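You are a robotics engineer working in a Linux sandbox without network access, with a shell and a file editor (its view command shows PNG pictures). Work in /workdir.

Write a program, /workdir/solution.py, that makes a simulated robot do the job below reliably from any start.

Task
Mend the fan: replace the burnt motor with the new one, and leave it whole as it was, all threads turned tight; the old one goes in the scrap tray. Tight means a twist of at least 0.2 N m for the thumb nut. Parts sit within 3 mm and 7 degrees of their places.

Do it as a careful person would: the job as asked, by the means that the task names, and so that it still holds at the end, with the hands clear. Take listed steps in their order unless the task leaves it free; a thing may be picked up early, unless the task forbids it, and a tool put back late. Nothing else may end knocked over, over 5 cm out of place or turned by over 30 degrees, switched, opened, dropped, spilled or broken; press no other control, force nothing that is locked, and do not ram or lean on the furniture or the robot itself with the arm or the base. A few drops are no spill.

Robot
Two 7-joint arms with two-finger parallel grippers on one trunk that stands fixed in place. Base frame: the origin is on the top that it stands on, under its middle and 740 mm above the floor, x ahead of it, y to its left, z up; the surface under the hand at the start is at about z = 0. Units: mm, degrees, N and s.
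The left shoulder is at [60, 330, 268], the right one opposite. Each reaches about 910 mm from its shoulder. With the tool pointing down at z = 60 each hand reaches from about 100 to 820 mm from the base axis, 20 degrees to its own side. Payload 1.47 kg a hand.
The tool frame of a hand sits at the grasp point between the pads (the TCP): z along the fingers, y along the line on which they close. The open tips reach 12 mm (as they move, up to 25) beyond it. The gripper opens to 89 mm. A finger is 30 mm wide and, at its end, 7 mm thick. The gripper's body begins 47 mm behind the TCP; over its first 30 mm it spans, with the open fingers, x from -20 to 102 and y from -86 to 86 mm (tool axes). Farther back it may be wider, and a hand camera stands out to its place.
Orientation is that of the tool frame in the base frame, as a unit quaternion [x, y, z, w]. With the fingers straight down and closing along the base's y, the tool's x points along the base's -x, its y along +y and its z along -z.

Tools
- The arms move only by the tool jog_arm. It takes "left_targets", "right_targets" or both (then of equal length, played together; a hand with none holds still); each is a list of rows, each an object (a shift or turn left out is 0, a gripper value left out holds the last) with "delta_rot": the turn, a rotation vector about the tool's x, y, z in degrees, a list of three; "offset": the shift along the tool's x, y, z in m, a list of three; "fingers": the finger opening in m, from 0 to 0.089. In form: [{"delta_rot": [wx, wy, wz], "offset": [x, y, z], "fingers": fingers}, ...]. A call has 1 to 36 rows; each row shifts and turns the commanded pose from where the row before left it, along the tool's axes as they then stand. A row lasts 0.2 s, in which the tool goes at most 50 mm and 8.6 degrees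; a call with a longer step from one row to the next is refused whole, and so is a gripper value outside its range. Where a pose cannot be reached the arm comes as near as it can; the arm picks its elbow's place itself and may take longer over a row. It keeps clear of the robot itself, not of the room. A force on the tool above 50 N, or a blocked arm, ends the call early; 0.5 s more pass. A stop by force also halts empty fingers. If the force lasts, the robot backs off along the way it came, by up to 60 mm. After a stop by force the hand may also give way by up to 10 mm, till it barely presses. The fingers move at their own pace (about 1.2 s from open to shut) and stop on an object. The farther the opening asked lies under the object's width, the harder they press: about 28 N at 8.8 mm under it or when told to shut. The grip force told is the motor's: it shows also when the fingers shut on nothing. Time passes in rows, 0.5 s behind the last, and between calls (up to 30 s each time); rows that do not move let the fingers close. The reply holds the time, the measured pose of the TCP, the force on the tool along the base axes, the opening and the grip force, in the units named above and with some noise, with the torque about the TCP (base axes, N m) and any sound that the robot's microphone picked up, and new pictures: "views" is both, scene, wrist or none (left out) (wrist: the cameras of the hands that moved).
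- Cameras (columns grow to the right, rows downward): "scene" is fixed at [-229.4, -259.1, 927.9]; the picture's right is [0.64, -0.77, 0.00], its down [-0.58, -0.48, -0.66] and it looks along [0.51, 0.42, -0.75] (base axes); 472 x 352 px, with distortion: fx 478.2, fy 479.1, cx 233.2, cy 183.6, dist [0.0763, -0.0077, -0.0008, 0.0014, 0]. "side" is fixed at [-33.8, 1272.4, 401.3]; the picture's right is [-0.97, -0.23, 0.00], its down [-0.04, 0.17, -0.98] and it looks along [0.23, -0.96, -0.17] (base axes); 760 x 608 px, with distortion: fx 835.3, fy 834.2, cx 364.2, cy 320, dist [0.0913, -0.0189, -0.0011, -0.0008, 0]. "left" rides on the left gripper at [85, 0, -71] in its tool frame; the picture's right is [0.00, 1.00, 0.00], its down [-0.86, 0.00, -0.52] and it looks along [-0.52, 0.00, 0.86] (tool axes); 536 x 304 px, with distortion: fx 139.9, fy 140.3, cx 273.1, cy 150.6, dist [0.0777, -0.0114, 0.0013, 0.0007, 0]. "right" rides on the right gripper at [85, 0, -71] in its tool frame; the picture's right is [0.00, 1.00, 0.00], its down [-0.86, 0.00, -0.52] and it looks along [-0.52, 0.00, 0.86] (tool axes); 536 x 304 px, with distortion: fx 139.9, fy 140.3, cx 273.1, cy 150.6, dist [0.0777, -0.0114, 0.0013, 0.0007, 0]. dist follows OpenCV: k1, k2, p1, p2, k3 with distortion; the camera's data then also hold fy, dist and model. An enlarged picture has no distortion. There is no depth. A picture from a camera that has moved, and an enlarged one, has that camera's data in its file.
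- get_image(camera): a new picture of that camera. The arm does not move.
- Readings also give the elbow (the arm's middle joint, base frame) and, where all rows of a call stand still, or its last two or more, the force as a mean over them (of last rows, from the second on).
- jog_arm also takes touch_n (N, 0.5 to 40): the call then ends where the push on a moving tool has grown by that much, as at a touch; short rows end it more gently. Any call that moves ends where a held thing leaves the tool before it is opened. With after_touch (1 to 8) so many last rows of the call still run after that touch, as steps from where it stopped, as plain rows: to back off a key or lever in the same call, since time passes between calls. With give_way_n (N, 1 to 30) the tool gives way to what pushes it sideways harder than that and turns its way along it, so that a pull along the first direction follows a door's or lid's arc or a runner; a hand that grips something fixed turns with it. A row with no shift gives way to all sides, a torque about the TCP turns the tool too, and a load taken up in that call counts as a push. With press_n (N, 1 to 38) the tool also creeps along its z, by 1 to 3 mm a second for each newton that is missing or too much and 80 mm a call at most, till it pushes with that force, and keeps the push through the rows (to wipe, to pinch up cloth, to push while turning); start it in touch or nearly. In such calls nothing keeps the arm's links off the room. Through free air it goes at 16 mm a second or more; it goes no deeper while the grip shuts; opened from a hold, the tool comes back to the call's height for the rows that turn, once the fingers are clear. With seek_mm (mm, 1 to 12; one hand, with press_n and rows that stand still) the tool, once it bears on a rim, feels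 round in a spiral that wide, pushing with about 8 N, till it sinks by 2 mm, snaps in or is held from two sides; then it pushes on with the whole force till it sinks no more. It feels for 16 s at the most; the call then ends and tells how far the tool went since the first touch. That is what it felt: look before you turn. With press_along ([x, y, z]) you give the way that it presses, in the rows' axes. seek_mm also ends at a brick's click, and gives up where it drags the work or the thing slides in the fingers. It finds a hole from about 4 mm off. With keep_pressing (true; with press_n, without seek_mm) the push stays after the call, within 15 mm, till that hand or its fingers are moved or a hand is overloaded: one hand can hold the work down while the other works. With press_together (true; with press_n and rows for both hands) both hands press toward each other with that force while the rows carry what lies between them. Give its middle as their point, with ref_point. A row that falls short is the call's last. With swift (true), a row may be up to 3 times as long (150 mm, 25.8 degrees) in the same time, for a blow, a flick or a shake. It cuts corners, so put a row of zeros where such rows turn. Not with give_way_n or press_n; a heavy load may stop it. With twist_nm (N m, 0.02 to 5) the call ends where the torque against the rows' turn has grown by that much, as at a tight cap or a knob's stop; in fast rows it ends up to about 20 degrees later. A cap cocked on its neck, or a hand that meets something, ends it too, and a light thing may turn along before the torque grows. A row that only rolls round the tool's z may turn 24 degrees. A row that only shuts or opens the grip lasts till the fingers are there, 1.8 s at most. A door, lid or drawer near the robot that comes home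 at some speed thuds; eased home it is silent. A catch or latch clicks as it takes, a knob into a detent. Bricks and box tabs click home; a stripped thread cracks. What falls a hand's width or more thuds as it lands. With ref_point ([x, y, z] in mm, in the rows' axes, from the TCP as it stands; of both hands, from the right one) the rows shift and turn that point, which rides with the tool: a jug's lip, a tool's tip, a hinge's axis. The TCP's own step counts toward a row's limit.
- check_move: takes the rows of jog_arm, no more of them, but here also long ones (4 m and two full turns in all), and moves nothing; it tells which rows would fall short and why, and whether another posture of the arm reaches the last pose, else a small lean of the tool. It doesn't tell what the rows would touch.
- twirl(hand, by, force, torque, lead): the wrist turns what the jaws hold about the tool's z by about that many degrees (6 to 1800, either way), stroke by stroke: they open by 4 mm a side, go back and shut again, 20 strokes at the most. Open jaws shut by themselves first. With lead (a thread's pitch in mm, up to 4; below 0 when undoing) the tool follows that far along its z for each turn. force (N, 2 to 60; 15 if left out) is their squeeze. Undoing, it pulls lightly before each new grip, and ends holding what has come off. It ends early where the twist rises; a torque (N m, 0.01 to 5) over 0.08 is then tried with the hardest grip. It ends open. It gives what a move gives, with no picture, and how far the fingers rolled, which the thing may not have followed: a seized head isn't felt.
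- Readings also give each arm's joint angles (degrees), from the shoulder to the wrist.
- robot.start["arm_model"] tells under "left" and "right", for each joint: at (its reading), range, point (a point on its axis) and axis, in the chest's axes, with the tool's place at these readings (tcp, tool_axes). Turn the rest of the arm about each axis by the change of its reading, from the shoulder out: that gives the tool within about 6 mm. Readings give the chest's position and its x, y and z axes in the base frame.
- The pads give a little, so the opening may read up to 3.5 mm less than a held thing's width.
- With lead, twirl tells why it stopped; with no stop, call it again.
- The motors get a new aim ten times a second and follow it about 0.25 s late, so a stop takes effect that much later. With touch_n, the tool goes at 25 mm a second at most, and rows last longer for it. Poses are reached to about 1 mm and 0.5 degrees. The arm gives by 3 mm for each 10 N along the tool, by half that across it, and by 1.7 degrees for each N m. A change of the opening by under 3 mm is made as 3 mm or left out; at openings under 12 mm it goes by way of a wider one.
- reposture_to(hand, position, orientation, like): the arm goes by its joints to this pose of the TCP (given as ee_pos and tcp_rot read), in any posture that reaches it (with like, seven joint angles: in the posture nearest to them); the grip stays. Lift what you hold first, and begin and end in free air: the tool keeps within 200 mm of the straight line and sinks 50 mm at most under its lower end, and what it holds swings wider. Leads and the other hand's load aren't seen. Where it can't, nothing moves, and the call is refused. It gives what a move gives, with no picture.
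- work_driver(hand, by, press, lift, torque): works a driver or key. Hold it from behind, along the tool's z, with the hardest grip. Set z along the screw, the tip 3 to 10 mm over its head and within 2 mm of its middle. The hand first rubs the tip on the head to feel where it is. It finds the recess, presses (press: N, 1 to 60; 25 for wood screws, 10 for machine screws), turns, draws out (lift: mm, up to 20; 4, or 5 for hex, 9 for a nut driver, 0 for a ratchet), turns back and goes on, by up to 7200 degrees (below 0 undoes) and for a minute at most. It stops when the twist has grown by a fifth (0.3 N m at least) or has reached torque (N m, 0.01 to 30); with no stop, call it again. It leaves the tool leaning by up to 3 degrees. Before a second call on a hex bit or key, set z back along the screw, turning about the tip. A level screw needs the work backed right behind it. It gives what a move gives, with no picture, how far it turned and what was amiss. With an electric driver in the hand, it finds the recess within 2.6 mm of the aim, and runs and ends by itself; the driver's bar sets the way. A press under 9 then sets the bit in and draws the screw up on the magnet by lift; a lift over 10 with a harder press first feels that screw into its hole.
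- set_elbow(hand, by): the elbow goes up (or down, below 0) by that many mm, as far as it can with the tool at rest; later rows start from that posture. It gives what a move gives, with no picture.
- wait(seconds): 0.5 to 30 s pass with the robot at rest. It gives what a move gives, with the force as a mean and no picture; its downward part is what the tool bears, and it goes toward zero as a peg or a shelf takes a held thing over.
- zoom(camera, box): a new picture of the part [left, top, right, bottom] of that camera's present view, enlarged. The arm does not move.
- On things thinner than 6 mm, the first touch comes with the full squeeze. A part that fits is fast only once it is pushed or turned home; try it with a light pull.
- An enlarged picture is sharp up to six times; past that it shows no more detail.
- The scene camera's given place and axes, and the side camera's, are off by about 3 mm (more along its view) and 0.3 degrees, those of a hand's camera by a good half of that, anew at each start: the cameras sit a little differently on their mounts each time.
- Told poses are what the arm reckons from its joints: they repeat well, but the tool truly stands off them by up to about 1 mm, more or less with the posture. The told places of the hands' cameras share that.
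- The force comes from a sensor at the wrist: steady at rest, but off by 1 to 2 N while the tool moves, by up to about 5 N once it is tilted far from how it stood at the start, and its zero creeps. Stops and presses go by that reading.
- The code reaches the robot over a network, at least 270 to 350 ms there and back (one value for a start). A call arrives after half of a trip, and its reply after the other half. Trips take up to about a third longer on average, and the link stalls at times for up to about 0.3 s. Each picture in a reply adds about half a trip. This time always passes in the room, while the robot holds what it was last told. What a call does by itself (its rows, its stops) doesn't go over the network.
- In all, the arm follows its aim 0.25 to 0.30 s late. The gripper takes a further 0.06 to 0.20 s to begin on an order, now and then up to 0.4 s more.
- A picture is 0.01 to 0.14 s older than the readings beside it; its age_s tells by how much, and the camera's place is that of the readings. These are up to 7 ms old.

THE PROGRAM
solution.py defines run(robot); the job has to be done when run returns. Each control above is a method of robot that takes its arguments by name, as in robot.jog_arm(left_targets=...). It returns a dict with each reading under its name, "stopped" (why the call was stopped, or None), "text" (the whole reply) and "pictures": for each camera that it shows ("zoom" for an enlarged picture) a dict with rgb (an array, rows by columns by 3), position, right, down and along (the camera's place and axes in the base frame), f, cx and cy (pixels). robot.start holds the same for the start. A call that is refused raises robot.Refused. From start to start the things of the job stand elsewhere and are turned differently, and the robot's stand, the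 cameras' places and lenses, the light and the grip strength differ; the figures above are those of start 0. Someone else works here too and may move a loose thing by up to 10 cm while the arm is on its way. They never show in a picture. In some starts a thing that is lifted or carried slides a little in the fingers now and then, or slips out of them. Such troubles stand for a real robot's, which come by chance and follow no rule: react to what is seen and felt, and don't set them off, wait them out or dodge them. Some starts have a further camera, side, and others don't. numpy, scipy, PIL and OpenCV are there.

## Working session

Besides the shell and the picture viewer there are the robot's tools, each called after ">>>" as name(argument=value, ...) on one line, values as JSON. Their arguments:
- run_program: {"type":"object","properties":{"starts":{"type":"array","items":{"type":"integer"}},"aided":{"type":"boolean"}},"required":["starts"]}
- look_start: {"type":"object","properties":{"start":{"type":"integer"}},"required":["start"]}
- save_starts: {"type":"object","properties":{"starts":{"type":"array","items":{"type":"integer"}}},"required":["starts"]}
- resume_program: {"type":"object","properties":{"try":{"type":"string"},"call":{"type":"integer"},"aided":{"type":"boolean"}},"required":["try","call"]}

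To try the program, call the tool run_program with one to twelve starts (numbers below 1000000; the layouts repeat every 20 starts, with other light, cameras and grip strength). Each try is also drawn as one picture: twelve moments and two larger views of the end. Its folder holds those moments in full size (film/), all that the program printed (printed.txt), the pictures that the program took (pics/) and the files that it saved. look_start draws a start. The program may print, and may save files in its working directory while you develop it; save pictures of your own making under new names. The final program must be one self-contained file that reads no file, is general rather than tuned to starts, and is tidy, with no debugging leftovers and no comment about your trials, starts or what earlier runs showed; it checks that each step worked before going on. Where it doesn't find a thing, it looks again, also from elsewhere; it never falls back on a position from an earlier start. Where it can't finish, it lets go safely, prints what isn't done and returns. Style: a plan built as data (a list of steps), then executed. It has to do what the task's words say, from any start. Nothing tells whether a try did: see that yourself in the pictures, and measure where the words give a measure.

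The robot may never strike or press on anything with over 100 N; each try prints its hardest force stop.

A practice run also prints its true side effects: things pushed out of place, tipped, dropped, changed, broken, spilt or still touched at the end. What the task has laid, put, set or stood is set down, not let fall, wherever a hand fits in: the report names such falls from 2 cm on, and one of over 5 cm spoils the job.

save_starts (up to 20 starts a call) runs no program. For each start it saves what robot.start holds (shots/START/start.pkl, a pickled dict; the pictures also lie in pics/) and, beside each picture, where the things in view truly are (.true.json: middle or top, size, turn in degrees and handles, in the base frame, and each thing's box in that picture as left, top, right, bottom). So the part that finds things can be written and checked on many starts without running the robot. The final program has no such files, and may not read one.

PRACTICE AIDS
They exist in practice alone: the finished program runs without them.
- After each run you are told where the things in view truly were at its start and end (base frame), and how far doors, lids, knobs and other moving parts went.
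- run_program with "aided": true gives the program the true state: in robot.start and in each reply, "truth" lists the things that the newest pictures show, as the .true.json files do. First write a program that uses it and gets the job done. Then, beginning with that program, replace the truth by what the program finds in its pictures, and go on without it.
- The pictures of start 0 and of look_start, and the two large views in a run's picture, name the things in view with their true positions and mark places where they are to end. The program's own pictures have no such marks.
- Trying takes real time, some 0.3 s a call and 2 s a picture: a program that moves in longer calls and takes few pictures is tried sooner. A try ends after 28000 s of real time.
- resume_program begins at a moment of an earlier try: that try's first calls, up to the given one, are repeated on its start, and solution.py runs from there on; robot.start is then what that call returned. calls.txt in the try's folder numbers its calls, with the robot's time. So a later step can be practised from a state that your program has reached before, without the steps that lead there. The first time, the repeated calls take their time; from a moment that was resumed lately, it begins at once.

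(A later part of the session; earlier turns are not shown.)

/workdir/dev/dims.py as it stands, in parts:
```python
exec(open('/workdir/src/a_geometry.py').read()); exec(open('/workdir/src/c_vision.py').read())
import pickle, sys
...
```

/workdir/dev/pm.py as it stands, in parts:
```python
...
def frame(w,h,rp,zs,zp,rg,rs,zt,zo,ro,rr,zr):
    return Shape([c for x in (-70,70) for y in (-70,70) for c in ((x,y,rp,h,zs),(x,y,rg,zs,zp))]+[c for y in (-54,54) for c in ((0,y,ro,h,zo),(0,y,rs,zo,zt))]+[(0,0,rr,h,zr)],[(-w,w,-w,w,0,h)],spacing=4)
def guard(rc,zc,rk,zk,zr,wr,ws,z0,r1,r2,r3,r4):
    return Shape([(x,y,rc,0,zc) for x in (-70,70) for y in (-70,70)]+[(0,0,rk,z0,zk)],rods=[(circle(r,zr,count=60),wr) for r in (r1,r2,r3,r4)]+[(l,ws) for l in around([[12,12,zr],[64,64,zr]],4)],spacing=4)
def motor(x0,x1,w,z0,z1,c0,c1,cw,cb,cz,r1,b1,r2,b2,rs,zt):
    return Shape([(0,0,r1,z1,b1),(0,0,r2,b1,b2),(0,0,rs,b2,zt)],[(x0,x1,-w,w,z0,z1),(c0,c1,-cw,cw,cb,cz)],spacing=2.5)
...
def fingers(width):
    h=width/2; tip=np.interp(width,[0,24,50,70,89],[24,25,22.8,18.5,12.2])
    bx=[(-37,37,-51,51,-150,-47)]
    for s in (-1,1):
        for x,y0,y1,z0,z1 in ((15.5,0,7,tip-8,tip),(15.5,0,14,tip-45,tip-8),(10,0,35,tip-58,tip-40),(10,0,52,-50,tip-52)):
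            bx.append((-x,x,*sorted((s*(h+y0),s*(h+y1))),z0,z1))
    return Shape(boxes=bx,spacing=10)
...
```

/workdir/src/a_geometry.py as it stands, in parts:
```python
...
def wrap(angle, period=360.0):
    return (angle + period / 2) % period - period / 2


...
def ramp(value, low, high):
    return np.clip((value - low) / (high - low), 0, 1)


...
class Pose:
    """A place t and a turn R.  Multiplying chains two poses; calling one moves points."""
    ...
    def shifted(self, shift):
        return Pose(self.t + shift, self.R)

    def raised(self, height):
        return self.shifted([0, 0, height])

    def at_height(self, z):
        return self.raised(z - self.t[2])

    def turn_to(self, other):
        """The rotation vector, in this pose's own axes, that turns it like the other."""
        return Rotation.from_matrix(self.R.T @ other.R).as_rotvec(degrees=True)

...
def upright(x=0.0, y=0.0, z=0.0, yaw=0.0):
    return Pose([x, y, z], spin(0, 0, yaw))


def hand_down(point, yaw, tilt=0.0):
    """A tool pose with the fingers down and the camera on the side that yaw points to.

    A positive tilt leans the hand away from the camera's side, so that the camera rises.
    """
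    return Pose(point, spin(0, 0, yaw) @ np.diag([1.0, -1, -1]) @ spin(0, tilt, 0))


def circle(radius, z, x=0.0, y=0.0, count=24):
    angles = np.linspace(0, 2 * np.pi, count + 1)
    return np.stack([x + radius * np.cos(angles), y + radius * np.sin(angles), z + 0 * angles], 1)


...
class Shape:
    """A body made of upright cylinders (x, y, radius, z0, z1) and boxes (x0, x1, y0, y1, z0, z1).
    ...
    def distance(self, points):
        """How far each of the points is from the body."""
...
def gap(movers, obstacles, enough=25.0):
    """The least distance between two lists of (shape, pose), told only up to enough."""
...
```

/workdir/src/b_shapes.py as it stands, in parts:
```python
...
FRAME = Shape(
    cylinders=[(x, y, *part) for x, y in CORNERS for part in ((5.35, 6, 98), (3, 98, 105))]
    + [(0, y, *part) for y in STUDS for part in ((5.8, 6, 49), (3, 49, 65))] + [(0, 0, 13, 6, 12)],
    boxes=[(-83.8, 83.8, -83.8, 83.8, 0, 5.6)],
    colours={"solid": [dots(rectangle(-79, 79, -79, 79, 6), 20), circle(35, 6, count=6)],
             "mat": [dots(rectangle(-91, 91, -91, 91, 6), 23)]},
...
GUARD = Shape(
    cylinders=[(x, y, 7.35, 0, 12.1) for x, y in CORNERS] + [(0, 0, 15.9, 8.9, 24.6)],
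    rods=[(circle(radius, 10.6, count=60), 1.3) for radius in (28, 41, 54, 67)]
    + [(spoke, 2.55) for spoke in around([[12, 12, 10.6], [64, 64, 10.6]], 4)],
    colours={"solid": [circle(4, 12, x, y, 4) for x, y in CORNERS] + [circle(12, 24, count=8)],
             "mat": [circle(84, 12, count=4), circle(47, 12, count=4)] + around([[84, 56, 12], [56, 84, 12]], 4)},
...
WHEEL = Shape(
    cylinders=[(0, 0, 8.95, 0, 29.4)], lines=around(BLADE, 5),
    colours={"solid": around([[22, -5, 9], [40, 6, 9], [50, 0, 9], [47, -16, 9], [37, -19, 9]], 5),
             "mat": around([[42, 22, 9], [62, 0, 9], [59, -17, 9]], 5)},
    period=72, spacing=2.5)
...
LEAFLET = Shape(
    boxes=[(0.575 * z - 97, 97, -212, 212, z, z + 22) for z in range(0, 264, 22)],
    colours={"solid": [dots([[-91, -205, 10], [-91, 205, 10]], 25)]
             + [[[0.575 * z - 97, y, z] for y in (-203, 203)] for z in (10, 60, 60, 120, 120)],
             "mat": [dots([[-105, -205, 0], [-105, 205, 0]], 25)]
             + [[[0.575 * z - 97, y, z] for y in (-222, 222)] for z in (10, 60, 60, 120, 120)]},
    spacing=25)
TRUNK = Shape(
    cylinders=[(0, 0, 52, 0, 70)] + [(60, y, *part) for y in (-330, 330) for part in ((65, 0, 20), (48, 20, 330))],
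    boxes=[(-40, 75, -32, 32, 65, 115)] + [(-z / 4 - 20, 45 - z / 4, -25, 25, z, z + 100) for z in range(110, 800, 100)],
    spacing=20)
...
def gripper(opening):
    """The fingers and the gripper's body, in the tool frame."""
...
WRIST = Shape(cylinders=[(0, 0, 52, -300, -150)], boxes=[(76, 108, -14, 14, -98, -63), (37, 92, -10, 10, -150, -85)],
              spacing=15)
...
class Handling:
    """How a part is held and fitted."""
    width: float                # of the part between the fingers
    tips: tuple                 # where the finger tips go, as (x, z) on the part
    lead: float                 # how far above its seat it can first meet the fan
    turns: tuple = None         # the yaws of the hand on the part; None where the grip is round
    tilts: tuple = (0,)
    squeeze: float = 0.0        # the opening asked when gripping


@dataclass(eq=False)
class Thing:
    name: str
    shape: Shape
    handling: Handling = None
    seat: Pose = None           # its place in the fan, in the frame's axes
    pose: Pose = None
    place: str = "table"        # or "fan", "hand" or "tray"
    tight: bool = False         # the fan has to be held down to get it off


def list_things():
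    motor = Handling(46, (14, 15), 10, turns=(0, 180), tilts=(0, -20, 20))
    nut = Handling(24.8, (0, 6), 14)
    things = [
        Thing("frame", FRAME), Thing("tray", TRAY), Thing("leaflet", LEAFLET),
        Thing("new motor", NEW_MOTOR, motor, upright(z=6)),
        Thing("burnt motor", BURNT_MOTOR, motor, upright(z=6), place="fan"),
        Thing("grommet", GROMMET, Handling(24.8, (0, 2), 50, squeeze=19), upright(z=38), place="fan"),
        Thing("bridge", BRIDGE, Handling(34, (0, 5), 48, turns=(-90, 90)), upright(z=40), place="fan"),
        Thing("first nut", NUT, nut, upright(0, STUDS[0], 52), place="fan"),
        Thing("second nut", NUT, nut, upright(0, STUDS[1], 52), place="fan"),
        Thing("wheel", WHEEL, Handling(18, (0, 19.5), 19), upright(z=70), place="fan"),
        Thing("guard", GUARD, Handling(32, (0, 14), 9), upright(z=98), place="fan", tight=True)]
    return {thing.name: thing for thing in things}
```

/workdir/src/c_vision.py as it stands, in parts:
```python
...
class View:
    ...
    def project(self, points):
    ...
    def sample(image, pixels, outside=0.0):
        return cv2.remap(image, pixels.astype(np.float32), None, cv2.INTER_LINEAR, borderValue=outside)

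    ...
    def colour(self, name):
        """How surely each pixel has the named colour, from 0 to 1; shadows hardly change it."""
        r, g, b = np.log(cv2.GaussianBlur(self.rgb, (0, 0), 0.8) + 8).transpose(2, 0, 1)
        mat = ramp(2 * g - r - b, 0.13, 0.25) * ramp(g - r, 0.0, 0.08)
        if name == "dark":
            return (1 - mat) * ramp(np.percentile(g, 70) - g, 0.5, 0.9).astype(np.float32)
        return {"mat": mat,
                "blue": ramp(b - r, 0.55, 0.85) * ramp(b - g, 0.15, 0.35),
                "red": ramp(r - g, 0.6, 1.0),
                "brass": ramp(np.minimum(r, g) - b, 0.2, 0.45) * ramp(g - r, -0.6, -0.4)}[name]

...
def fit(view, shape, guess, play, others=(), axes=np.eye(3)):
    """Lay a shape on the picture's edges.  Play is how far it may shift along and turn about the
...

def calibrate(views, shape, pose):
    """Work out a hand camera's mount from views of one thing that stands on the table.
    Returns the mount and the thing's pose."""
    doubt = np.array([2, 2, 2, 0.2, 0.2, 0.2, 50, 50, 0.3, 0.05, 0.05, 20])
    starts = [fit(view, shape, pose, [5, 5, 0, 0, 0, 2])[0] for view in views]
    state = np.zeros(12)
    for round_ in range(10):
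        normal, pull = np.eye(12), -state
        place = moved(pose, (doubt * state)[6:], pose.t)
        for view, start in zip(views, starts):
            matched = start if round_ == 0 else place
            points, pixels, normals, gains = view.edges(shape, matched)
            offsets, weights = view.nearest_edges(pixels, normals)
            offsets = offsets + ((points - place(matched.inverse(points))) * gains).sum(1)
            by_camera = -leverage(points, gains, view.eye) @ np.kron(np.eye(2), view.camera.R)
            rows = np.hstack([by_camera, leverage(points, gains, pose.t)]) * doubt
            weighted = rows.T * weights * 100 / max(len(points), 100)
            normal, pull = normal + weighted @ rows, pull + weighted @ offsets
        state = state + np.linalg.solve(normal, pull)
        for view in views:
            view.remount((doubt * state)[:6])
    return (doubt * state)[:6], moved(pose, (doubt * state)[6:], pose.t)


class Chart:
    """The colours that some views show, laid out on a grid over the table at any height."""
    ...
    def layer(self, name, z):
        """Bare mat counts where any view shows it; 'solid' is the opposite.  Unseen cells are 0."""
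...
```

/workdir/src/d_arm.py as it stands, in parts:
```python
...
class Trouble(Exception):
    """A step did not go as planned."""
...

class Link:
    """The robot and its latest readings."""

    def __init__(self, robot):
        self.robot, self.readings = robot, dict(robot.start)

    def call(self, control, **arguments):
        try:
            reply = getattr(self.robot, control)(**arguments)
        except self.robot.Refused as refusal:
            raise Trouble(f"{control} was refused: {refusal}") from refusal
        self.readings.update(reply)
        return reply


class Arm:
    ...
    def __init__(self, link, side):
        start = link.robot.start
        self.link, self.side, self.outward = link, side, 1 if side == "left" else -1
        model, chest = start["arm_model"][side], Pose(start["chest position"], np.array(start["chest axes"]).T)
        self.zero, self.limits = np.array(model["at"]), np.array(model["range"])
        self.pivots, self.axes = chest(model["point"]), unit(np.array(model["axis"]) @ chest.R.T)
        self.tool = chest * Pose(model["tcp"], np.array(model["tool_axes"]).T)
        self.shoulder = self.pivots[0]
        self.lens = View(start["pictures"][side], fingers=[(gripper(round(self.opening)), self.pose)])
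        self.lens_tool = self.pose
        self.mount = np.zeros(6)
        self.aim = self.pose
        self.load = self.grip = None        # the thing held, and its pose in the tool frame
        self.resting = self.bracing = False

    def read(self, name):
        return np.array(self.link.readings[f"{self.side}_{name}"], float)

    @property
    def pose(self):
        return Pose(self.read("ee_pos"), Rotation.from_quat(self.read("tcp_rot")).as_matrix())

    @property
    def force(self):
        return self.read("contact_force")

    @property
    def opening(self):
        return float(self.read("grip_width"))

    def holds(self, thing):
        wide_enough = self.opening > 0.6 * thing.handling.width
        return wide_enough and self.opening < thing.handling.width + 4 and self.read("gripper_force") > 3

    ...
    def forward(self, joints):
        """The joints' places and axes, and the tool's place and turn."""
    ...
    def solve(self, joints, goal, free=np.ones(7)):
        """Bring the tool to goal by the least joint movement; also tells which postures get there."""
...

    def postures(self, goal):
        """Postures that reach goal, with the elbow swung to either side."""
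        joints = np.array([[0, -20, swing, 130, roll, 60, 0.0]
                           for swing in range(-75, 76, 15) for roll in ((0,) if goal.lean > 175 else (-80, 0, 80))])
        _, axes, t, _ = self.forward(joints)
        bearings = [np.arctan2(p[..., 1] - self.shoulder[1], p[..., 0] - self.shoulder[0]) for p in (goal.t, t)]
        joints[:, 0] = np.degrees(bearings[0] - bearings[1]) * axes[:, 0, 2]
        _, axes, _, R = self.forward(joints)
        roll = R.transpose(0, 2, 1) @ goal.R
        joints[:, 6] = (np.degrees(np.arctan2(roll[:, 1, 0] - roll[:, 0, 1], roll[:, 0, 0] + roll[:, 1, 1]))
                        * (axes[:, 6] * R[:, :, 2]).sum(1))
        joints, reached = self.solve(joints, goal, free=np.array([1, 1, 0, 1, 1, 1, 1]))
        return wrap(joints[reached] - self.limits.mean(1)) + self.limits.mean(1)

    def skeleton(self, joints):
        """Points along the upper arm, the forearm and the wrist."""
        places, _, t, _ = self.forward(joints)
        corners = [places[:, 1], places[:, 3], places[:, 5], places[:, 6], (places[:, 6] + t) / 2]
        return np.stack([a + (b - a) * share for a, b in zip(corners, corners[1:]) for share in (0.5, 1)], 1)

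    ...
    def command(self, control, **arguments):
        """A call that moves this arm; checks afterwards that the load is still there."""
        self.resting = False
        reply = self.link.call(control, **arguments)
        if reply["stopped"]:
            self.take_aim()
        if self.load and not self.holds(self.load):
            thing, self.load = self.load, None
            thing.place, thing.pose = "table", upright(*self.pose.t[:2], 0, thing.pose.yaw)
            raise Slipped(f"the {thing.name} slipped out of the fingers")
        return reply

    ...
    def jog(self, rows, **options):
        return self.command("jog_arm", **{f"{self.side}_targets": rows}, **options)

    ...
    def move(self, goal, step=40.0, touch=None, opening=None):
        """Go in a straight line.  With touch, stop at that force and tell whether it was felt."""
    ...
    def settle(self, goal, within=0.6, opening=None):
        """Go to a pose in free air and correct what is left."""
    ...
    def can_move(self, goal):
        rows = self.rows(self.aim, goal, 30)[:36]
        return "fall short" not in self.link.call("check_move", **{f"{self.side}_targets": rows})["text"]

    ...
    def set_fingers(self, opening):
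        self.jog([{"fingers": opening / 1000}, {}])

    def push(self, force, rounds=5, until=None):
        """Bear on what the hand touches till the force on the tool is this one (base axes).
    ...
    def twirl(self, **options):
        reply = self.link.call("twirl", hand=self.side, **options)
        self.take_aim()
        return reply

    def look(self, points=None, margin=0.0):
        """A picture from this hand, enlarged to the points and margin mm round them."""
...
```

```bash
cd /workdir; python - <<'EOF'
import re
p='src/c_vision.py'; s=open(p).read()
s=s.replace('mat = ramp(2 * g - r - b, 0.13, 0.25) * ramp(g - r, 0.0, 0.08)','mat = ramp(2 * g - r - b, 0.12, 0.22) * ramp(g - r, 0.0, 0.08)')
s=s.replace('"blue": ramp(b - r, 0.55, 0.85) * ramp(b - g, 0.15, 0.35),','"blue": ramp(b - r, 0.2, 0.45) * ramp(b - g, 0.06, 0.2),')
s=s.replace('''def calibrate(views''','''def likeness(view, shape, pose):
    """How well a picture has the colours of a shape that stands on the bare mat, from 0 to 1."""
    score = 1.0
    for name, points in shape.colours.items():
        found = view.sample(view.colour("mat" if name == "solid" else name), view.project(pose(points))[None]).mean()
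        score *= 1 - found if name == "solid" else found
    return float(score)


def calibrate(views''')
open(p,'w').write(s)

p='src/d_arm.py'; s=open(p).read()
s=s.replace('''        self.resting = self.bracing = False
''','''        self.flipped = False                # the wrist is to be turned over, to reach close to the shoulder
        self.rest_posture = self.joints
        self.resting = False
        self.way_back = []                  # while it holds the fan down: the poses by which it came
''')
s=s.replace('''    @property
    def force(self):''','''    @property
    def joints(self):
        return self.read("joint angles")

    @property
    def force(self):''')
a=s.index('    def postures(self, goal):'); b=s.index('        _, axes, t, _ = self.forward(joints)\n        bearings')
s=s[:a]+'''    def postures(self, goal, flipped):
        """Postures that reach goal, with the elbow swung to either side."""
        rolls = (0,) if goal.lean > 165 else (-70, 0, 70)
        seeds = [(-10, 150, roll - 180 * side, -45) for roll in rolls for side in (-1, 1)] if flipped else \\
            [(-20, 130, roll, 60) for roll in rolls]
        joints = np.array([[0, lift, swing, bend, roll, pitch, 0.0]
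                           for lift, bend, roll, pitch in seeds for swing in range(-75, 76, 15)])
'''+s[b:]
s=s.replace('''        return wrap(joints[reached] - self.limits.mean(1)) + self.limits.mean(1)
''','''        joints = wrap(joints[reached] - self.limits.mean(1)) + self.limits.mean(1)
        return joints[(joints[:, 5] < 0) == flipped]

    def tool_poses(self, joints):
        return [Pose(t, R) for t, R in zip(*self.forward(joints)[2:])]
''')
s=s.replace('''        """Points along the upper arm, the forearm and the wrist."""
        places, _, t, _ = self.forward(joints)
        corners = [places[:, 1], places[:, 3], places[:, 5], places[:, 6], (places[:, 6] + t) / 2]''','''        """Points along the upper arm, the forearm and the hand."""
        places, _, t, _ = self.forward(joints)
        corners = [places[:, 1], places[:, 3], places[:, 5], places[:, 6], t]''')
open(p,'w').write(s)

p='src/b_shapes.py'; s=open(p).read()
s=s.replace('''TRUNK = Shape(
    cylinders=[(0, 0, 52, 0, 70)] + [(60, y, *part) for y in (-330, 330) for part in ((65, 0, 20), (48, 20, 330))],
    boxes=''','''COLUMNS = Shape(cylinders=[(60, y, *part) for y in (-330, 330) for part in ((65, 0, 20), (48, 20, 330))], spacing=20)
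MAST = Shape(
    cylinders=[(0, 0, 52, 0, 70)],
    boxes=''')
s=s.replace('''    squeeze: float = 0.0        # the opening asked when gripping
''','''    squeeze: float = 0.0        # the opening asked when gripping

    @property
    def opening(self):
        return self.width + 12

    def grips(self):
        """The poses that the part may have in the tool frame."""
        back = Pose([0, 0, -gripper(round(self.width)).high[2]])
        return [(hand_down([self.tips[0], 0, self.tips[1]], turn, tilt) * back).inverse
                for turn in self.turns for tilt in self.tilts]
''')
s=s.replace('''    turns: tuple = None         # the yaws of the hand on the part; None where the grip is round
''','''    turns: tuple = tuple(range(0, 360, 30))     # the yaws that the hand may have on the part
''')
s=s.replace('''# or "fan", "hand" or "tray"''','''# or "fan", "hand", "tray" or "lost"''')
open(p,'w').write(s)
EOF
cat > src/e_room.py <<'EOF'


# ------------------------------------------------------------------------------------ planning

HOVER = 205     # the TCP's height at which a hand and its load pass over the fan
HIGH = 380      # and over the leaflet


def above(pose):
    return pose.at_height(max(HOVER, pose.t[2]))


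class Room:
    """What stands round the arms, and the choice of postures and ways that keep clear of it."""

    def __init__(self, arms, things):
        self.arms, self.things = arms, things
        self.low, self.high = np.array([-600.0, -525]), np.array([600.0, 525])    # walls may begin here
        self.failures = []          # (arm, tool pose) that have not worked in the present step

    def other(self, arm):
        return self.arms[arm is self.arms[0]]

    def note(self, thing, pose):
        """Keep a thing's pose; the parts in the fan go with its frame."""
        thing.pose = pose
        for part in self.things.values():
            if part.place == "fan" and self.things["frame"].pose:
                part.pose = self.seat(part)

    def seat(self, part):
        return self.things["frame"].pose * part.seat

    def bodies(self, *but):
        return [(thing.shape, thing.pose) for thing in self.things.values()
                if thing.pose and thing.place not in ("hand", "lost") and thing not in but]

    def obstacles(self, arm, *but):
        other = self.other(arm)
        return self.bodies(*but) + [(MAST, Pose()), (COLUMNS, Pose())] + other.bodies(other.pose) * bool(other.way_back)

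    def elbow_room(self, arm, joints):
        """How many mm each posture has to spare towards the walls, the mast and the other arm."""
        points, other = arm.skeleton(joints), self.other(arm)
        others = other.skeleton((other.joints if other.way_back else other.rest_posture)[None])[0]
        walls = np.minimum(points[..., :2] - self.low, self.high - points[..., :2]).min((1, 2)) - 125
        mast = MAST.distance(points[:, :-2]).min(1) - 75
        apart = np.linalg.norm(points[:, :-2, None] - others[:-2], axis=3).min((1, 2)) - 135
        return np.min([walls, mast, apart], 0)

    def strain(self, arm, joints):
        """How awkward each posture is; infinite where it must not be taken."""
        slack = np.minimum(joints - arm.limits[:, 0], arm.limits[:, 1] - joints)
        slack = np.column_stack([slack, joints[:, 3] - 35, np.abs(joints[:, 5]) - 8])
        spare = self.elbow_room(arm, joints)
        cost = 5 * (ramp(-slack, -25, -5) ** 2).sum(1) + 3 * ramp(-spare, -40, 0) ** 2 + (joints[:, 2] / 50) ** 2
        return np.where((slack.min(1) < 5) | (spare < 0), np.inf, cost)

    def postures(self, arm, poses, flipped):
        """Postures for the last of some poses that lie on one straight way, and the way's strain."""
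        joints = arm.postures(poses[0], flipped)
        costs = np.zeros(len(joints))
        for pose in poses if len(joints) else ():
            joints, reached = arm.solve(joints, pose)
            costs = np.where(reached, costs + self.strain(arm, joints), np.inf)
        return joints, costs

    def crowding(self, bodies, obstacles, least):
        gaps = np.array([gap(bodies, [obstacle]) for obstacle in obstacles])
        return np.inf if gaps.min() < least else 8 * ((1 - gaps / 25) ** 2).sum()

    def cost(self, arm, poses, opening, flipped, but=None):
        """How ill it suits an arm to work at the first of these poses, coming by way of the others."""
        cost = 8.0 * flipped + sum(20 for failed, pose in self.failures if failed is arm
                                   and np.linalg.norm(pose.t - poses[0].t) + np.linalg.norm(pose.turn_to(poses[0])) < 40)
        for pose, least in zip(poses, (1.5, 8, 8)):
            cost += self.crowding([(gripper(round(opening)), pose), (WRIST, pose)], self.obstacles(arm, but), least)
        return cost + self.postures(arm, poses, flipped)[1].min(initial=np.inf) if cost < np.inf else cost

    def best_grip(self, part, places, arms=None):
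        """The (cost, arm, grip, flipped) with which a part is best held at each of these places."""
        best = (np.inf, None, None, False)
        for flipped in (False, True):
            for arm, grip in product(arms or self.arms, part.handling.grips()):
                cost = 0.0 if arm.resting else -1.0
                for tool in (place * grip.inverse for place in places):
                    if cost + 8 * flipped < best[0]:
                        cost += self.cost(arm, [tool, above(tool)], part.handling.opening, flipped, part)
                        cost += np.linalg.norm(tool.t - arm.shoulder) / 300 + (180 - tool.lean) / 5
                    else:
                        cost = np.inf
                if cost < best[0]:
                    best = (cost, arm, grip, flipped)
        return best

    def best_place(self, arm, spots, least):
        """Where an arm best puts its load: at the first of these spots that suits it, in the best yaw."""
        best, part = (np.inf, None), arm.load
        for rank, spot in enumerate(spots):
            for yaw in range(0, 360, 30) if rank / 2 < best[0] - 3 else ():
                place = upright(*spot, yaw)
                tool = place * arm.grip.inverse
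                cost = rank / 2 + self.crowding([(part.shape, place)], self.obstacles(arm), least)
                if cost < best[0]:
                    cost += self.cost(arm, [tool, above(tool)], part.handling.opening, arm.flipped) - 8 * arm.flipped
                    best = min(best, (cost, place), key=lambda option: option[0])
        if best[1] is None:
            raise Trouble(f"there is no place for the {part.name}")
        return best[1]

    def best_hold(self, arm):
        """How an arm best holds the frame's plate down: the cost, and the poses of its way there
        in the frame's axes.  The shut fingers come in flat from the side, below the guard."""
        best = (np.inf, None)
        for side, x, swing in product(range(0, 360, 90), (-36, 36), (0, -20, 20)):
            tool = hand_down([x, 68, 6], 90 + swing, -38) * Pose([-15, 0, -24])
            out = upright(yaw=swing)([0, 1, 0])
            way = [upright(yaw=side) * tool.shifted(out * far).raised(up) for far, up in ((0, 0), (50, 40), (90, 190))]
            cost = abs(swing) / 10 + self.cost(arm, [self.things["frame"].pose * pose for pose in way], 0, False,
                                               self.things["frame"])
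            if cost < best[0] and gap([(gripper(0), way[0].raised(8))], [(FRAME, Pose())]) > 3:
                best = (cost, way)
        return best

    # Travel

    def is_clear(self, arm, start, end):
        """Whether the arm can go evenly by its joints from one posture to another."""
        joints = np.linspace(start, end, int(np.abs((end - start) / [4, 4, 4, 4, 8, 8, 12]).max()) + 3)
        poses, other = arm.tool_poses(joints), self.other(arm)
        if min(pose.t[2] for pose in poses) < min(poses[0].t[2], poses[-1].t[2]) - 40:
            return False
        if arm.load and min(pose.lean for pose in poses) < 135:
            return False
        obstacles = self.obstacles(arm) + other.bodies(other.pose)
        spare = np.minimum(self.elbow_room(arm, joints), [gap(arm.bodies(pose), obstacles) - 20 for pose in poses])
        return spare.min() > min(0, spare[0], spare[-1]) - 3

    def route(self, arm, end):
        """A clear chain of postures from the present one to end, or None."""
        start = arm.joints
        lifted = [arm.solve(joints[None], pose.at_height(max(pose.t[2], HIGH - 60 * (joints[5] < 0))))[0][0]
                  for joints, pose in zip((start, end), arm.tool_poses(np.array([start, end])))]
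        for vias in ([], lifted[:1], lifted[1:], lifted, [arm.rest_posture], [lifted[0], arm.rest_posture, lifted[1]]):
            chain = [start, *vias, end]
            if (all((arm.limits[:, 0] < via).all() and (via < arm.limits[:, 1]).all() for via in vias)
                    and all(self.is_clear(arm, a, b) for a, b in zip(chain, chain[1:]))):
                return chain
        return None

    def travel(self, arm, *poses):
        """Bring a hand through free air to the last of these poses, in a posture that suits them all."""
        other = self.other(arm)
        if not other.resting and not other.way_back:
            self.rest(other)
        self.go(arm, poses)

    def go(self, arm, poses):
        joints, costs = self.postures(arm, poses, arm.flipped)
        costs = costs + np.abs(joints - arm.joints)[:, :6].sum(1) / 200
        for choice in np.argsort(costs)[:min(5, np.isfinite(costs).sum())]:
            if np.abs(joints[choice] - arm.joints).max() < 12:
                return arm.settle(poses[-1], within=2)
            chain = self.route(arm, joints[choice])
            if chain:
                steps = [np.linspace(a, b, int(np.abs(b - a)[:6].max() / 75) + 2)[1:] for a, b in zip(chain, chain[1:])]
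                steps = np.vstack(steps)
                for pose, posture in zip(arm.tool_poses(steps)[:-1] + [poses[-1]], steps):
                    arm.swing(pose, posture)
                return
        raise Trouble(f"the {arm.side} arm has no clear way")

    def rest(self, arm):
        """Put an arm out of the other's way, where its camera overlooks the table."""
        end = self.high[1] if arm.outward > 0 else -self.low[1]
        aside = np.clip(end - 150 - abs(arm.shoulder[1]), 0, 260)
        place = arm.shoulder[:2] + [np.sqrt(370 ** 2 - aside ** 2), arm.outward * aside]
        arm.flipped = False
        self.go(arm, [hand_down([*place, HIGH], arm.outward * aside / 4)])
        arm.resting, arm.rest_posture = True, arm.joints
EOF
cat > src/f_job.py <<'EOF'


# ------------------------------------------------------------------------------------- finding

TABLE = (-100, -800), (700, 900)
LOOKOUTS = [((420, 200, HIGH), 0), ((300, 420, 300), 60), ((400, 60, 320), 90), ((330, 250, 300), 150)]


class Finder:
    """Finds things with the hand cameras and notes their poses in the room."""

    def __init__(self, room):
        self.room, self.frame = room, room.things["frame"]

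    def covers(self, arm, *but):
        """The bodies that may hide something from a hand's camera."""
        return self.room.bodies(self.room.things["leaflet"], *but) + arm.bodies(arm.pose)[2:]

    def confirm(self, arm, thing, guess, play=8.0):
        """Look closely at where a thing is thought to stand, and note its pose if it is there."""
        shape = thing.shape
        view = arm.look(guess(shape.points), margin=play + 6)
        turn = min(np.degrees(play / shape.radius), 12) * (shape.period > 1)
        pose, score = fit(view, shape, guess, [play, play, 0, 0, 0, turn], self.covers(arm, thing))
        if score < 0.45 or (not arm.load and likeness(view, shape, pose) < 0.1):
            return False
        self.room.note(thing, pose)
        return True

    def search(self, arms, chart, thing):
        """Try the likeliest places for a thing on a chart, with the nearest camera first."""
        for score, guess in chart.search(thing.shape):
            taken = any(np.linalg.norm((pose.t - guess.t)[:2]) < 15 and pose.t[2] < 3
                        for _, pose in self.room.bodies(thing))
            if score < 0.1 or taken:
                continue
            if thing.pose:
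                guess = upright(*guess.t, thing.pose.yaw + wrap(guess.yaw - thing.pose.yaw, thing.shape.period))
            if thing.shape is LEAFLET:
                self.room.note(thing, guess)
                return True
            if any(self.confirm(arm, thing, guess, 12)
                   for arm in sorted(arms, key=lambda arm: np.linalg.norm(arm.pose.t - guess.t))):
                return True
        return False

    def overlook(self):
        """A chart of the table from where the hands are."""
        return Chart([arm.look() for arm in self.room.arms], *TABLE, 3)

    def survey(self, missing):
        """Look over the whole table, from more and more places, till these things are found."""
        for arm in self.room.arms:
            self.room.rest(arm)
        chart = self.overlook()
        self.note_walls(chart)
        missing = [thing for thing in missing if not self.search(self.room.arms, chart, thing)]
        for ((x, y, z), yaw), arm in product(LOOKOUTS, self.room.arms):
            if not missing:
                return
            try:
                self.room.travel(arm, hand_down([x, arm.outward * y, z if self.room.things["leaflet"].pose else HIGH],
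                                                arm.outward * yaw))
            except Trouble:
                continue
            chart = Chart(chart.views + [arm.look()], *TABLE, 3)
            missing = [thing for thing in missing if not self.search([arm], chart, thing)]
        if missing:
            raise Trouble(f"the {missing[0].name} is not to be found")

    def note_walls(self, chart):
        """There is no wall above the mat."""
        mat = chart.layer("mat", 0) > 0.8
        xs, ys = chart.grid[mat.sum(1) > 60, 0, 0], chart.grid[0, mat.sum(0) > 60, 1]
        if len(xs) and len(ys):
            self.room.low[1] = min(self.room.low[1], ys.min())
            self.room.high = np.maximum(self.room.high, [xs.max(), ys.max()])

    def check(self, arm, thing):
        """Look at a thing once more.  If it is not where it was, find it and ask for a new start."""
        before = thing.pose
        if self.confirm(arm, thing, before):
            return
        near = before.t[:2] - 170, before.t[:2] + 170
        if not self.search([arm], Chart([arm.look(before(thing.shape.points), margin=120)], *near, 2), thing):
            self.room.go(arm, [above(arm.pose)])
            self.survey([thing])
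        raise Moved(f"the {thing.name} has been moved")

    def bare_spots(self, arm):
        """Places on the mat with room for an arm's load, the handiest first."""
        chart = self.overlook()
        free = distance_transform_edt(chart.layer("mat", 0) > 0.5)[::10, ::10] * chart.cell
        spots = chart.grid[::10, ::10][free > arm.load.shape.radius + 35]
        reach = np.linalg.norm(spots - arm.shoulder[:2], axis=1)
        effort = np.linalg.norm(spots - self.frame.pose.t[:2], axis=1) + 3 * np.abs(reach - np.clip(reach, 290, 520))
        return [(*spot, 0) for spot in spots[np.argsort(effort)[:60]]]

    def check_grip(self, arm):
        """See how the load lies in the fingers."""
        part, held = arm.load, arm.pose * arm.grip
        view = arm.look(held(part.shape.points), margin=8)
        twist = 3 * (part.shape.period > 1)
        snug, snug_score = fit(view, part.shape, held, [1.5, 0.7, 0.3, 0.3, 1, twist], axes=arm.pose.R)
        slid, slid_score = fit(view, part.shape, held, [6, 0.7, 8, 1, 12, 2 * twist], axes=arm.pose.R)
        if max(snug_score, slid_score) < 0.4:
            raise Trouble(f"the {part.name} lies askew in the fingers")
        arm.grip = arm.pose.inverse * (slid if slid_score > snug_score + 0.06 else snug)

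    def sits(self, arm, part):
        """Whether the camera shows a part in its place in the fan."""
        self.check(arm, self.frame)
        seat = self.room.seat(part)
        view = arm.look(seat(part.shape.points), margin=10)
        twist = 5 * (part.shape.period > 1)
        pose, score = fit(view, part.shape, seat, [0.5, 0.5, 8, 4, 4, twist], self.covers(arm, part))
        return score > 0.35 and abs(pose.t[2] - seat.t[2]) < 3 and pose.lean < 6


# ----------------------------------------------------------------------------------------- job

class Job:
    """The steps of the plan.  Each goes on from the state it finds, so it can be begun again."""

    def __init__(self, robot):
        link = Link(robot)
        self.arms = [Arm(link, side) for side in ("left", "right")]
        self.things = list_things()
        self.frame = self.things["frame"]
        self.room = Room(self.arms, self.things)
        self.finder = Finder(self.room)
        self.working = None         # the arm that is at work, and the tool pose it is making for

    @property
    def carrier(self):
        return next((arm for arm in self.arms if arm.load), None)

    # Getting to know the table and the fan

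    def survey(self, *things):
        for arm in self.arms:
            arm.move(arm.aim.at_height(max(HIGH, arm.aim.t[2])))
        self.finder.survey(things)

    def calibrate(self, frame):
        """Learn how each camera sits on its hand, by looking at the fan from several sides."""
        for arm in self.arms:
            poses = [hand_down(frame.pose([0, 0, HOVER + 25]), yaw) for yaw in range(0, 360, 15)]
            costs = np.array([self.room.cost(arm, [pose], 89, False) for pose in poses])
            first = np.argmin(costs + np.roll(costs, -12))
            views = []
            for pose in (poses[first], poses[(first + 12) % 24]):
                self.room.travel(arm, pose)
                self.finder.check(arm, frame)
                views.append(arm.look(frame.pose(FRAME.points), margin=8))
            arm.mount, pose = calibrate(views, FRAME, frame.pose)
            self.room.note(frame, pose)

    def note_yaw(self, part):
        """See how a part is turned in the fan."""
        _, arm, grip, arm.flipped = self.room.best_grip(part, [part.pose])
        self.room.travel(arm, above(part.pose * grip.inverse))
        self.finder.check(arm, self.frame)
        view, covers = arm.look(part.pose(part.shape.points), margin=8), self.finder.covers(arm, part)
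        fits = [fit(view, part.shape, part.pose * upright(yaw=yaw), [1, 1, 0, 0, 0, 8], covers)
                for yaw in range(0, part.shape.period, 12)]
        pose, score = max(fits, key=lambda found: found[1])
        if score < 0.4:
            raise Trouble(f"the {part.name} is not seen in the fan")
        part.seat = upright(*part.seat.t, pose.yaw - self.frame.pose.yaw)
        self.room.note(self.frame, self.frame.pose)

    def note_layout(self, *parts):
        """The frame looks the same from its four sides; the parts in it tell which is which."""
        arm = min(self.arms, key=lambda arm: arm.resting)
        poses = [hand_down(self.frame.pose([0, 0, HOVER]), yaw) for yaw in range(0, 360, 30)]
        self.room.travel(arm, min(poses, key=lambda pose: self.room.cost(arm, [pose], 89, arm.flipped)))
        self.finder.check(arm, self.frame)
        view, scores = arm.look(self.frame.pose(circle(70, 40)), margin=8), {}
        for turn in range(0, 360, 90):
            bodies = [(part.shape, self.frame.pose * upright(yaw=turn) * part.seat) for part in parts]
            scores[turn] = np.mean([fit(view, *body, [1, 1, 0, 0, 0, 1], [b for b in bodies if b is not body])[1]
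                                    for body in bodies])
        turn = max(scores, key=scores.get)
        if scores[turn] < 0.5:
            raise Trouble("the parts in the fan are not seen")
        for thing in self.things.values():
            if thing.seat and thing not in parts and thing.shape in (GUARD, WHEEL):
                thing.seat = upright(yaw=-turn) * thing.seat
        self.room.note(self.frame, self.frame.pose * upright(yaw=turn))

    # Taking hold and letting go

    def reach(self, part, places=(), arms=None):
        """Bring an open hand round a part, in a grip that also suits the places it will go to."""
        cost, arm, grip, flipped = self.room.best_grip(part, [part.pose, *places], arms)
        if arm is None:
            raise Trouble(f"no hand can get at the {part.name}")
        tool, arm.flipped, arm.grip = part.pose * grip.inverse, flipped, grip
        self.working = arm, tool
        self.room.travel(arm, tool, above(tool))
        arm.set_fingers(part.handling.opening)
        self.finder.check(arm, self.frame if part.place == "fan" else part)
        if part.place != "fan":
            arm.settle((part.pose * grip.inverse).at_height(125))
            self.finder.check(arm, part)
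        tool = part.pose * grip.inverse
        if not arm.can_move(tool):
            raise Trouble(f"the {arm.side} hand cannot go down to the {part.name}")
        arm.settle(tool.raised(min(part.shape.high[2] + 10, 75)))
        if arm.move(tool, step=4, touch=6):
            raise Trouble(f"the fingers met something on their way to the {part.name}")
        arm.settle(tool)
        return arm

    def grasp(self, arm, part):
        arm.set_fingers(part.handling.squeeze)
        if not arm.holds(part):
            raise Trouble(f"the fingers missed the {part.name}")
        arm.load, part.place = part, "hand"

    def release(self, arm, place):
        part, arm.load = arm.load, None
        part.place = place
        self.room.note(part, arm.pose * arm.grip)
        arm.set_fingers(part.handling.opening)

    def rise(self, arm):
        """Go straight up to the height of travel, slowly at first."""
        if arm.pose.t[2] < HOVER - 3:
            if arm.move(arm.aim.raised(12), step=3, touch=12):
                raise Trouble(f"the {arm.side} hand is caught")
            arm.move(above(arm.aim), step=20)

    def fetch(self, part, *places):
        """Take a part up from the table."""
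        if places and self.room.best_grip(part, [part.pose, *places])[1] is None:
            self.fetch(part)
            self.park(part)
        arm = self.reach(part, places)
        self.grasp(arm, part)
        self.rise(arm)

    def lower(self, arm, place, where):
        """Set the load down from above place, by touch."""
        part, tool = arm.load, place * arm.grip.inverse
        if not arm.can_move(tool):
            raise Trouble(f"the {arm.side} hand cannot go down there")
        arm.move(tool.raised(45), step=25)
        touched = arm.move(tool.raised(12), step=5, touch=4) or arm.move(tool.raised(-6), step=1.5, touch=2.5)
        if not touched or arm.pose.t[2] > tool.t[2] + 10:
            raise Trouble(f"the {part.name} did not come to stand")
        self.release(arm, where)
        part.pose = upright(*part.pose.t[:2], place.t[2], part.pose.yaw)
        self.rise(arm)

    def park(self, part):
        """Put a part that is in the hand down on the mat."""
        arm = self.carrier
        place = self.room.best_place(arm, self.finder.bare_spots(arm), 25)
        tool = place * arm.grip.inverse
        self.working = arm, tool
        self.room.travel(arm, tool, above(tool))
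        self.lower(arm, place, "table")
        self.finder.check(arm, part)

    def hold_down(self, part):
        """Hold the frame down with one hand, so that the other can pull a part off."""
        options = [(*self.room.best_hold(arm), arm) for arm in self.arms]
        cost, way, arm = min(options, key=lambda option: option[0] + self.room.best_grip(
            part, [part.pose], [self.room.other(option[2])])[0])
        if way is None:
            raise Trouble("no hand can hold the fan down")
        self.working, arm.flipped = (arm, self.frame.pose * way[0]), False
        self.room.travel(arm, *(self.frame.pose * pose for pose in way))
        arm.set_fingers(0)
        self.finder.check(arm, self.frame)
        tool, *way = (self.frame.pose * pose for pose in way)
        arm.move(way[0], step=25)
        arm.way_back = [tool.raised(10), *way]
        if (arm.move(tool.raised(8), step=5, touch=5) or not arm.move(tool.raised(-5), step=1.5, touch=3)
                or abs(arm.pose.t[2] - tool.t[2]) > 5):
            raise Trouble("the fingers did not come to bear on the frame")
        arm.push(np.array([0, 0, 35.0]))
        return arm

    def end_hold(self, arm):
        way, arm.way_back = arm.way_back, []
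        for pose, step in zip(way, (4, 15, 30)):
            arm.move(pose, step=step)

    def recover(self, part):
        """Find a part that has left the fingers."""
        if part.place == "lost":
            arm = self.working[0]
            if self.finder.sits(arm, part):
                part.place = "fan"
            else:
                part.place = "table"
                self.finder.check(arm, part)
            self.room.note(part, part.pose)

    # Taking the fan apart

    def pull(self, part, places=()):
        """Draw a part straight up out of the fan."""
        holder = self.hold_down(part) if part.tight else None
        arm = self.reach(part, places, [self.room.other(holder)] if holder else None)
        self.grasp(arm, part)
        if holder:
            arm.move(arm.aim.raised(22), step=1.5)
        elif arm.move(arm.aim.raised(part.handling.lead), step=2.5, touch=9):
            arm.push(np.zeros(3))
            self.release(arm, "fan")
            part.tight = True
            raise Trouble(f"the {part.name} sits tight")
        self.rise(arm)
        if holder:
            self.end_hold(holder)

    def take_off(self, part):
        self.recover(part)
        if part.place == "fan":
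            self.pull(part)
        if part.place == "hand":
            self.park(part)

    def unscrew(self, nut):
        self.recover(nut)
        if nut.place == "fan":
            arm = self.reach(nut)
            for _ in range(5):
                stopped = arm.twirl(by=-1800, force=30, lead=-1.0)["stopped"]
                nut.seat = nut.seat
                if stopped:
                    break
            if not stopped or "come off" not in stopped or not arm.holds(nut):
                raise Trouble(f"the {nut.name} has not come off: {stopped}")
            arm.load, nut.place = nut, "hand"
            self.rise(arm)
        if nut.place == "hand":
            self.park(nut)

    def scrap(self, motor):
        tray = self.things["tray"]
        self.recover(motor)
        if motor.place == "fan":
            self.pull(motor)
        if motor.place == "table":
            self.fetch(motor)
        if motor.place == "hand":
            arm = self.carrier
            spots = sorted(product((-25, 0, 25), repeat=2), key=np.linalg.norm)
            place = self.room.best_place(arm, [tray.pose([x, y, 4]) for x, y in spots], 8)
            inside, tool = tray.pose.inverse * place, place * arm.grip.inverse
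            self.working = arm, tool
            self.room.travel(arm, tool, above(tool))
            self.finder.check(arm, tray)
            self.lower(arm, tray.pose * inside, "tray")

    # Building it up again

    def offer(self, part, rest_at=0.0):
        """Bring a part down into the fan till it touches, rest_at mm above its seat at the most."""
        self.recover(part)
        if part.place == "table":
            self.fetch(part, self.room.seat(part))
        arm = self.carrier
        tool = self.room.seat(part) * arm.grip.inverse
        self.working = arm, tool
        self.room.travel(arm, tool, above(tool))
        for dx, dy in ((0, 0), (0, 0), (1, 0), (-1, 0), (0, 1), (0, -1)):
            self.finder.check(arm, self.frame)
            self.finder.check_grip(arm)
            tool = (self.room.seat(part) * arm.grip.inverse).shifted([dx, dy, 0])
            if not arm.can_move(tool):
                raise Trouble(f"the {arm.side} hand cannot go down into the fan")
            arm.settle(tool.raised(part.handling.lead + 12), within=0.4)
            if arm.move(tool.raised(-3), step=2, touch=4) and arm.pose.t[2] < tool.t[2] + rest_at + 2.5:
                return arm, tool
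            self.rise(arm)
        raise Trouble(f"the {part.name} does not go into its place")

    def leave(self, arm, part):
        self.release(arm, "fan")
        self.rise(arm)
        if not self.finder.sits(arm, part):
            print(f"the {part.name} does not sit in its place")

    def put_in(self, part):
        if part.place != "fan":
            arm, _ = self.offer(part)
            self.leave(arm, part)

    def snap_on(self, part):
        if part.place != "fan":
            arm, tool = self.offer(part, rest_at=5.5)
            for force in (12, 24, 34, 42):
                if arm.push(np.array([0, 0, force]), rounds=2, until="heard"):
                    break
            arm.push(np.zeros(3))
            if not arm.move(arm.aim.raised(6), step=0.5, touch=3):
                raise Trouble(f"the {part.name} has not caught")
            arm.push(np.zeros(3))
            self.leave(arm, part)

    def screw_on(self, nut):
        if nut.place != "fan":
            arm, tool = self.offer(nut, rest_at=8.5)
            self.release(arm, "fan")
            for _ in range(5):
                stopped = arm.twirl(by=1800, force=30, lead=1.0, torque=0.3)["stopped"]
                if stopped:
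                    break
            if not stopped or "twist" not in stopped or arm.pose.t[2] > tool.t[2] + 3:
                raise Trouble(f"the {nut.name} is not tight: {stopped}")
            self.rise(arm)
            if not self.finder.sits(arm, nut):
                print(f"the {nut.name} does not sit in its place")

    def clear_hands(self):
        for arm in self.arms:
            self.room.rest(arm)

    # Going through the plan

    def back_off(self):
        """Get both hands up into free air."""
        for arm in sorted(self.arms, key=lambda arm: bool(arm.way_back)):
            if arm.way_back:
                self.end_hold(arm)
            elif arm.pose.t[2] < HOVER - 3:
                if not arm.load and arm.read("gripper_force") > 3:
                    arm.set_fingers(min(89, arm.opening + 14))
                self.rise(arm)

    def carry_out(self, step, names):
        """Do one step, beginning it again where it goes wrong."""
        self.room.failures = []
        for tries_left in range(6, -1, -1):
            try:
                self.back_off()
                return step(self, *(self.things[name] for name in names))
            except Trouble as trouble:
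                if not tries_left:
                    raise
                print(f"Beginning a step again: {trouble}")
                if self.working and not isinstance(trouble, (Moved, Slipped)):
                    self.room.failures.append(self.working)

    def give_up(self):
        """Put down what is held and draw back, as far as that can be done."""
        for action in (self.back_off, lambda: self.carrier and self.park(self.carrier.load), self.clear_hands):
            try:
                action()
            except Trouble as trouble:
                print(f"While drawing back: {trouble}")


PLAN = [
    (Job.survey, "leaflet", "frame", "tray", "new motor"),
    (Job.calibrate, "frame"),
    (Job.take_off, "guard"),
    (Job.note_yaw, "wheel"),
    (Job.take_off, "wheel"),
    (Job.note_layout, "burnt motor", "bridge", "first nut", "second nut"),
    (Job.unscrew, "first nut"),
    (Job.unscrew, "second nut"),
    (Job.take_off, "bridge"),
    (Job.take_off, "grommet"),
    (Job.scrap, "burnt motor"),
    (Job.put_in, "new motor"),
    (Job.put_in, "grommet"),
    (Job.put_in, "bridge"),
    (Job.screw_on, "first nut"),
    (Job.screw_on, "second nut"),
    (Job.put_in, "wheel"),
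    (Job.snap_on, "guard"),
    (Job.clear_hands,),
]


def run(robot):
    job = Job(robot)
    for done, (step, *names) in enumerate(PLAN):
        try:
            job.carry_out(step, names)
        except Trouble as trouble:
            print(f"Giving up: {trouble}")
            job.give_up()
            print("Not done:", "; ".join(f"{step.__name__} {', '.join(names)}".replace("_", " ").strip()
                                         for step, *names in PLAN[done:]))
            return
    print("The fan is mended.")
EOF
python - <<'EOF'
p='/workdir/src/d_arm.py'; s=open(p).read()
s=s.replace('''class Link:''','''class Moved(Trouble):
    """A thing is no longer where it was seen."""


class Link:''')
s=s.replace('thing.place, thing.pose = "table", upright','thing.place, thing.pose = "lost", upright')
s=s.replace('''        self.jog([{"fingers": opening / 1000}, {}])''','''        if abs(opening - self.opening) > 2:
            self.jog([{"fingers": opening / 1000}, {}])''')
open(p,'w').write(s)
EOF
```

```text
(no output)
```

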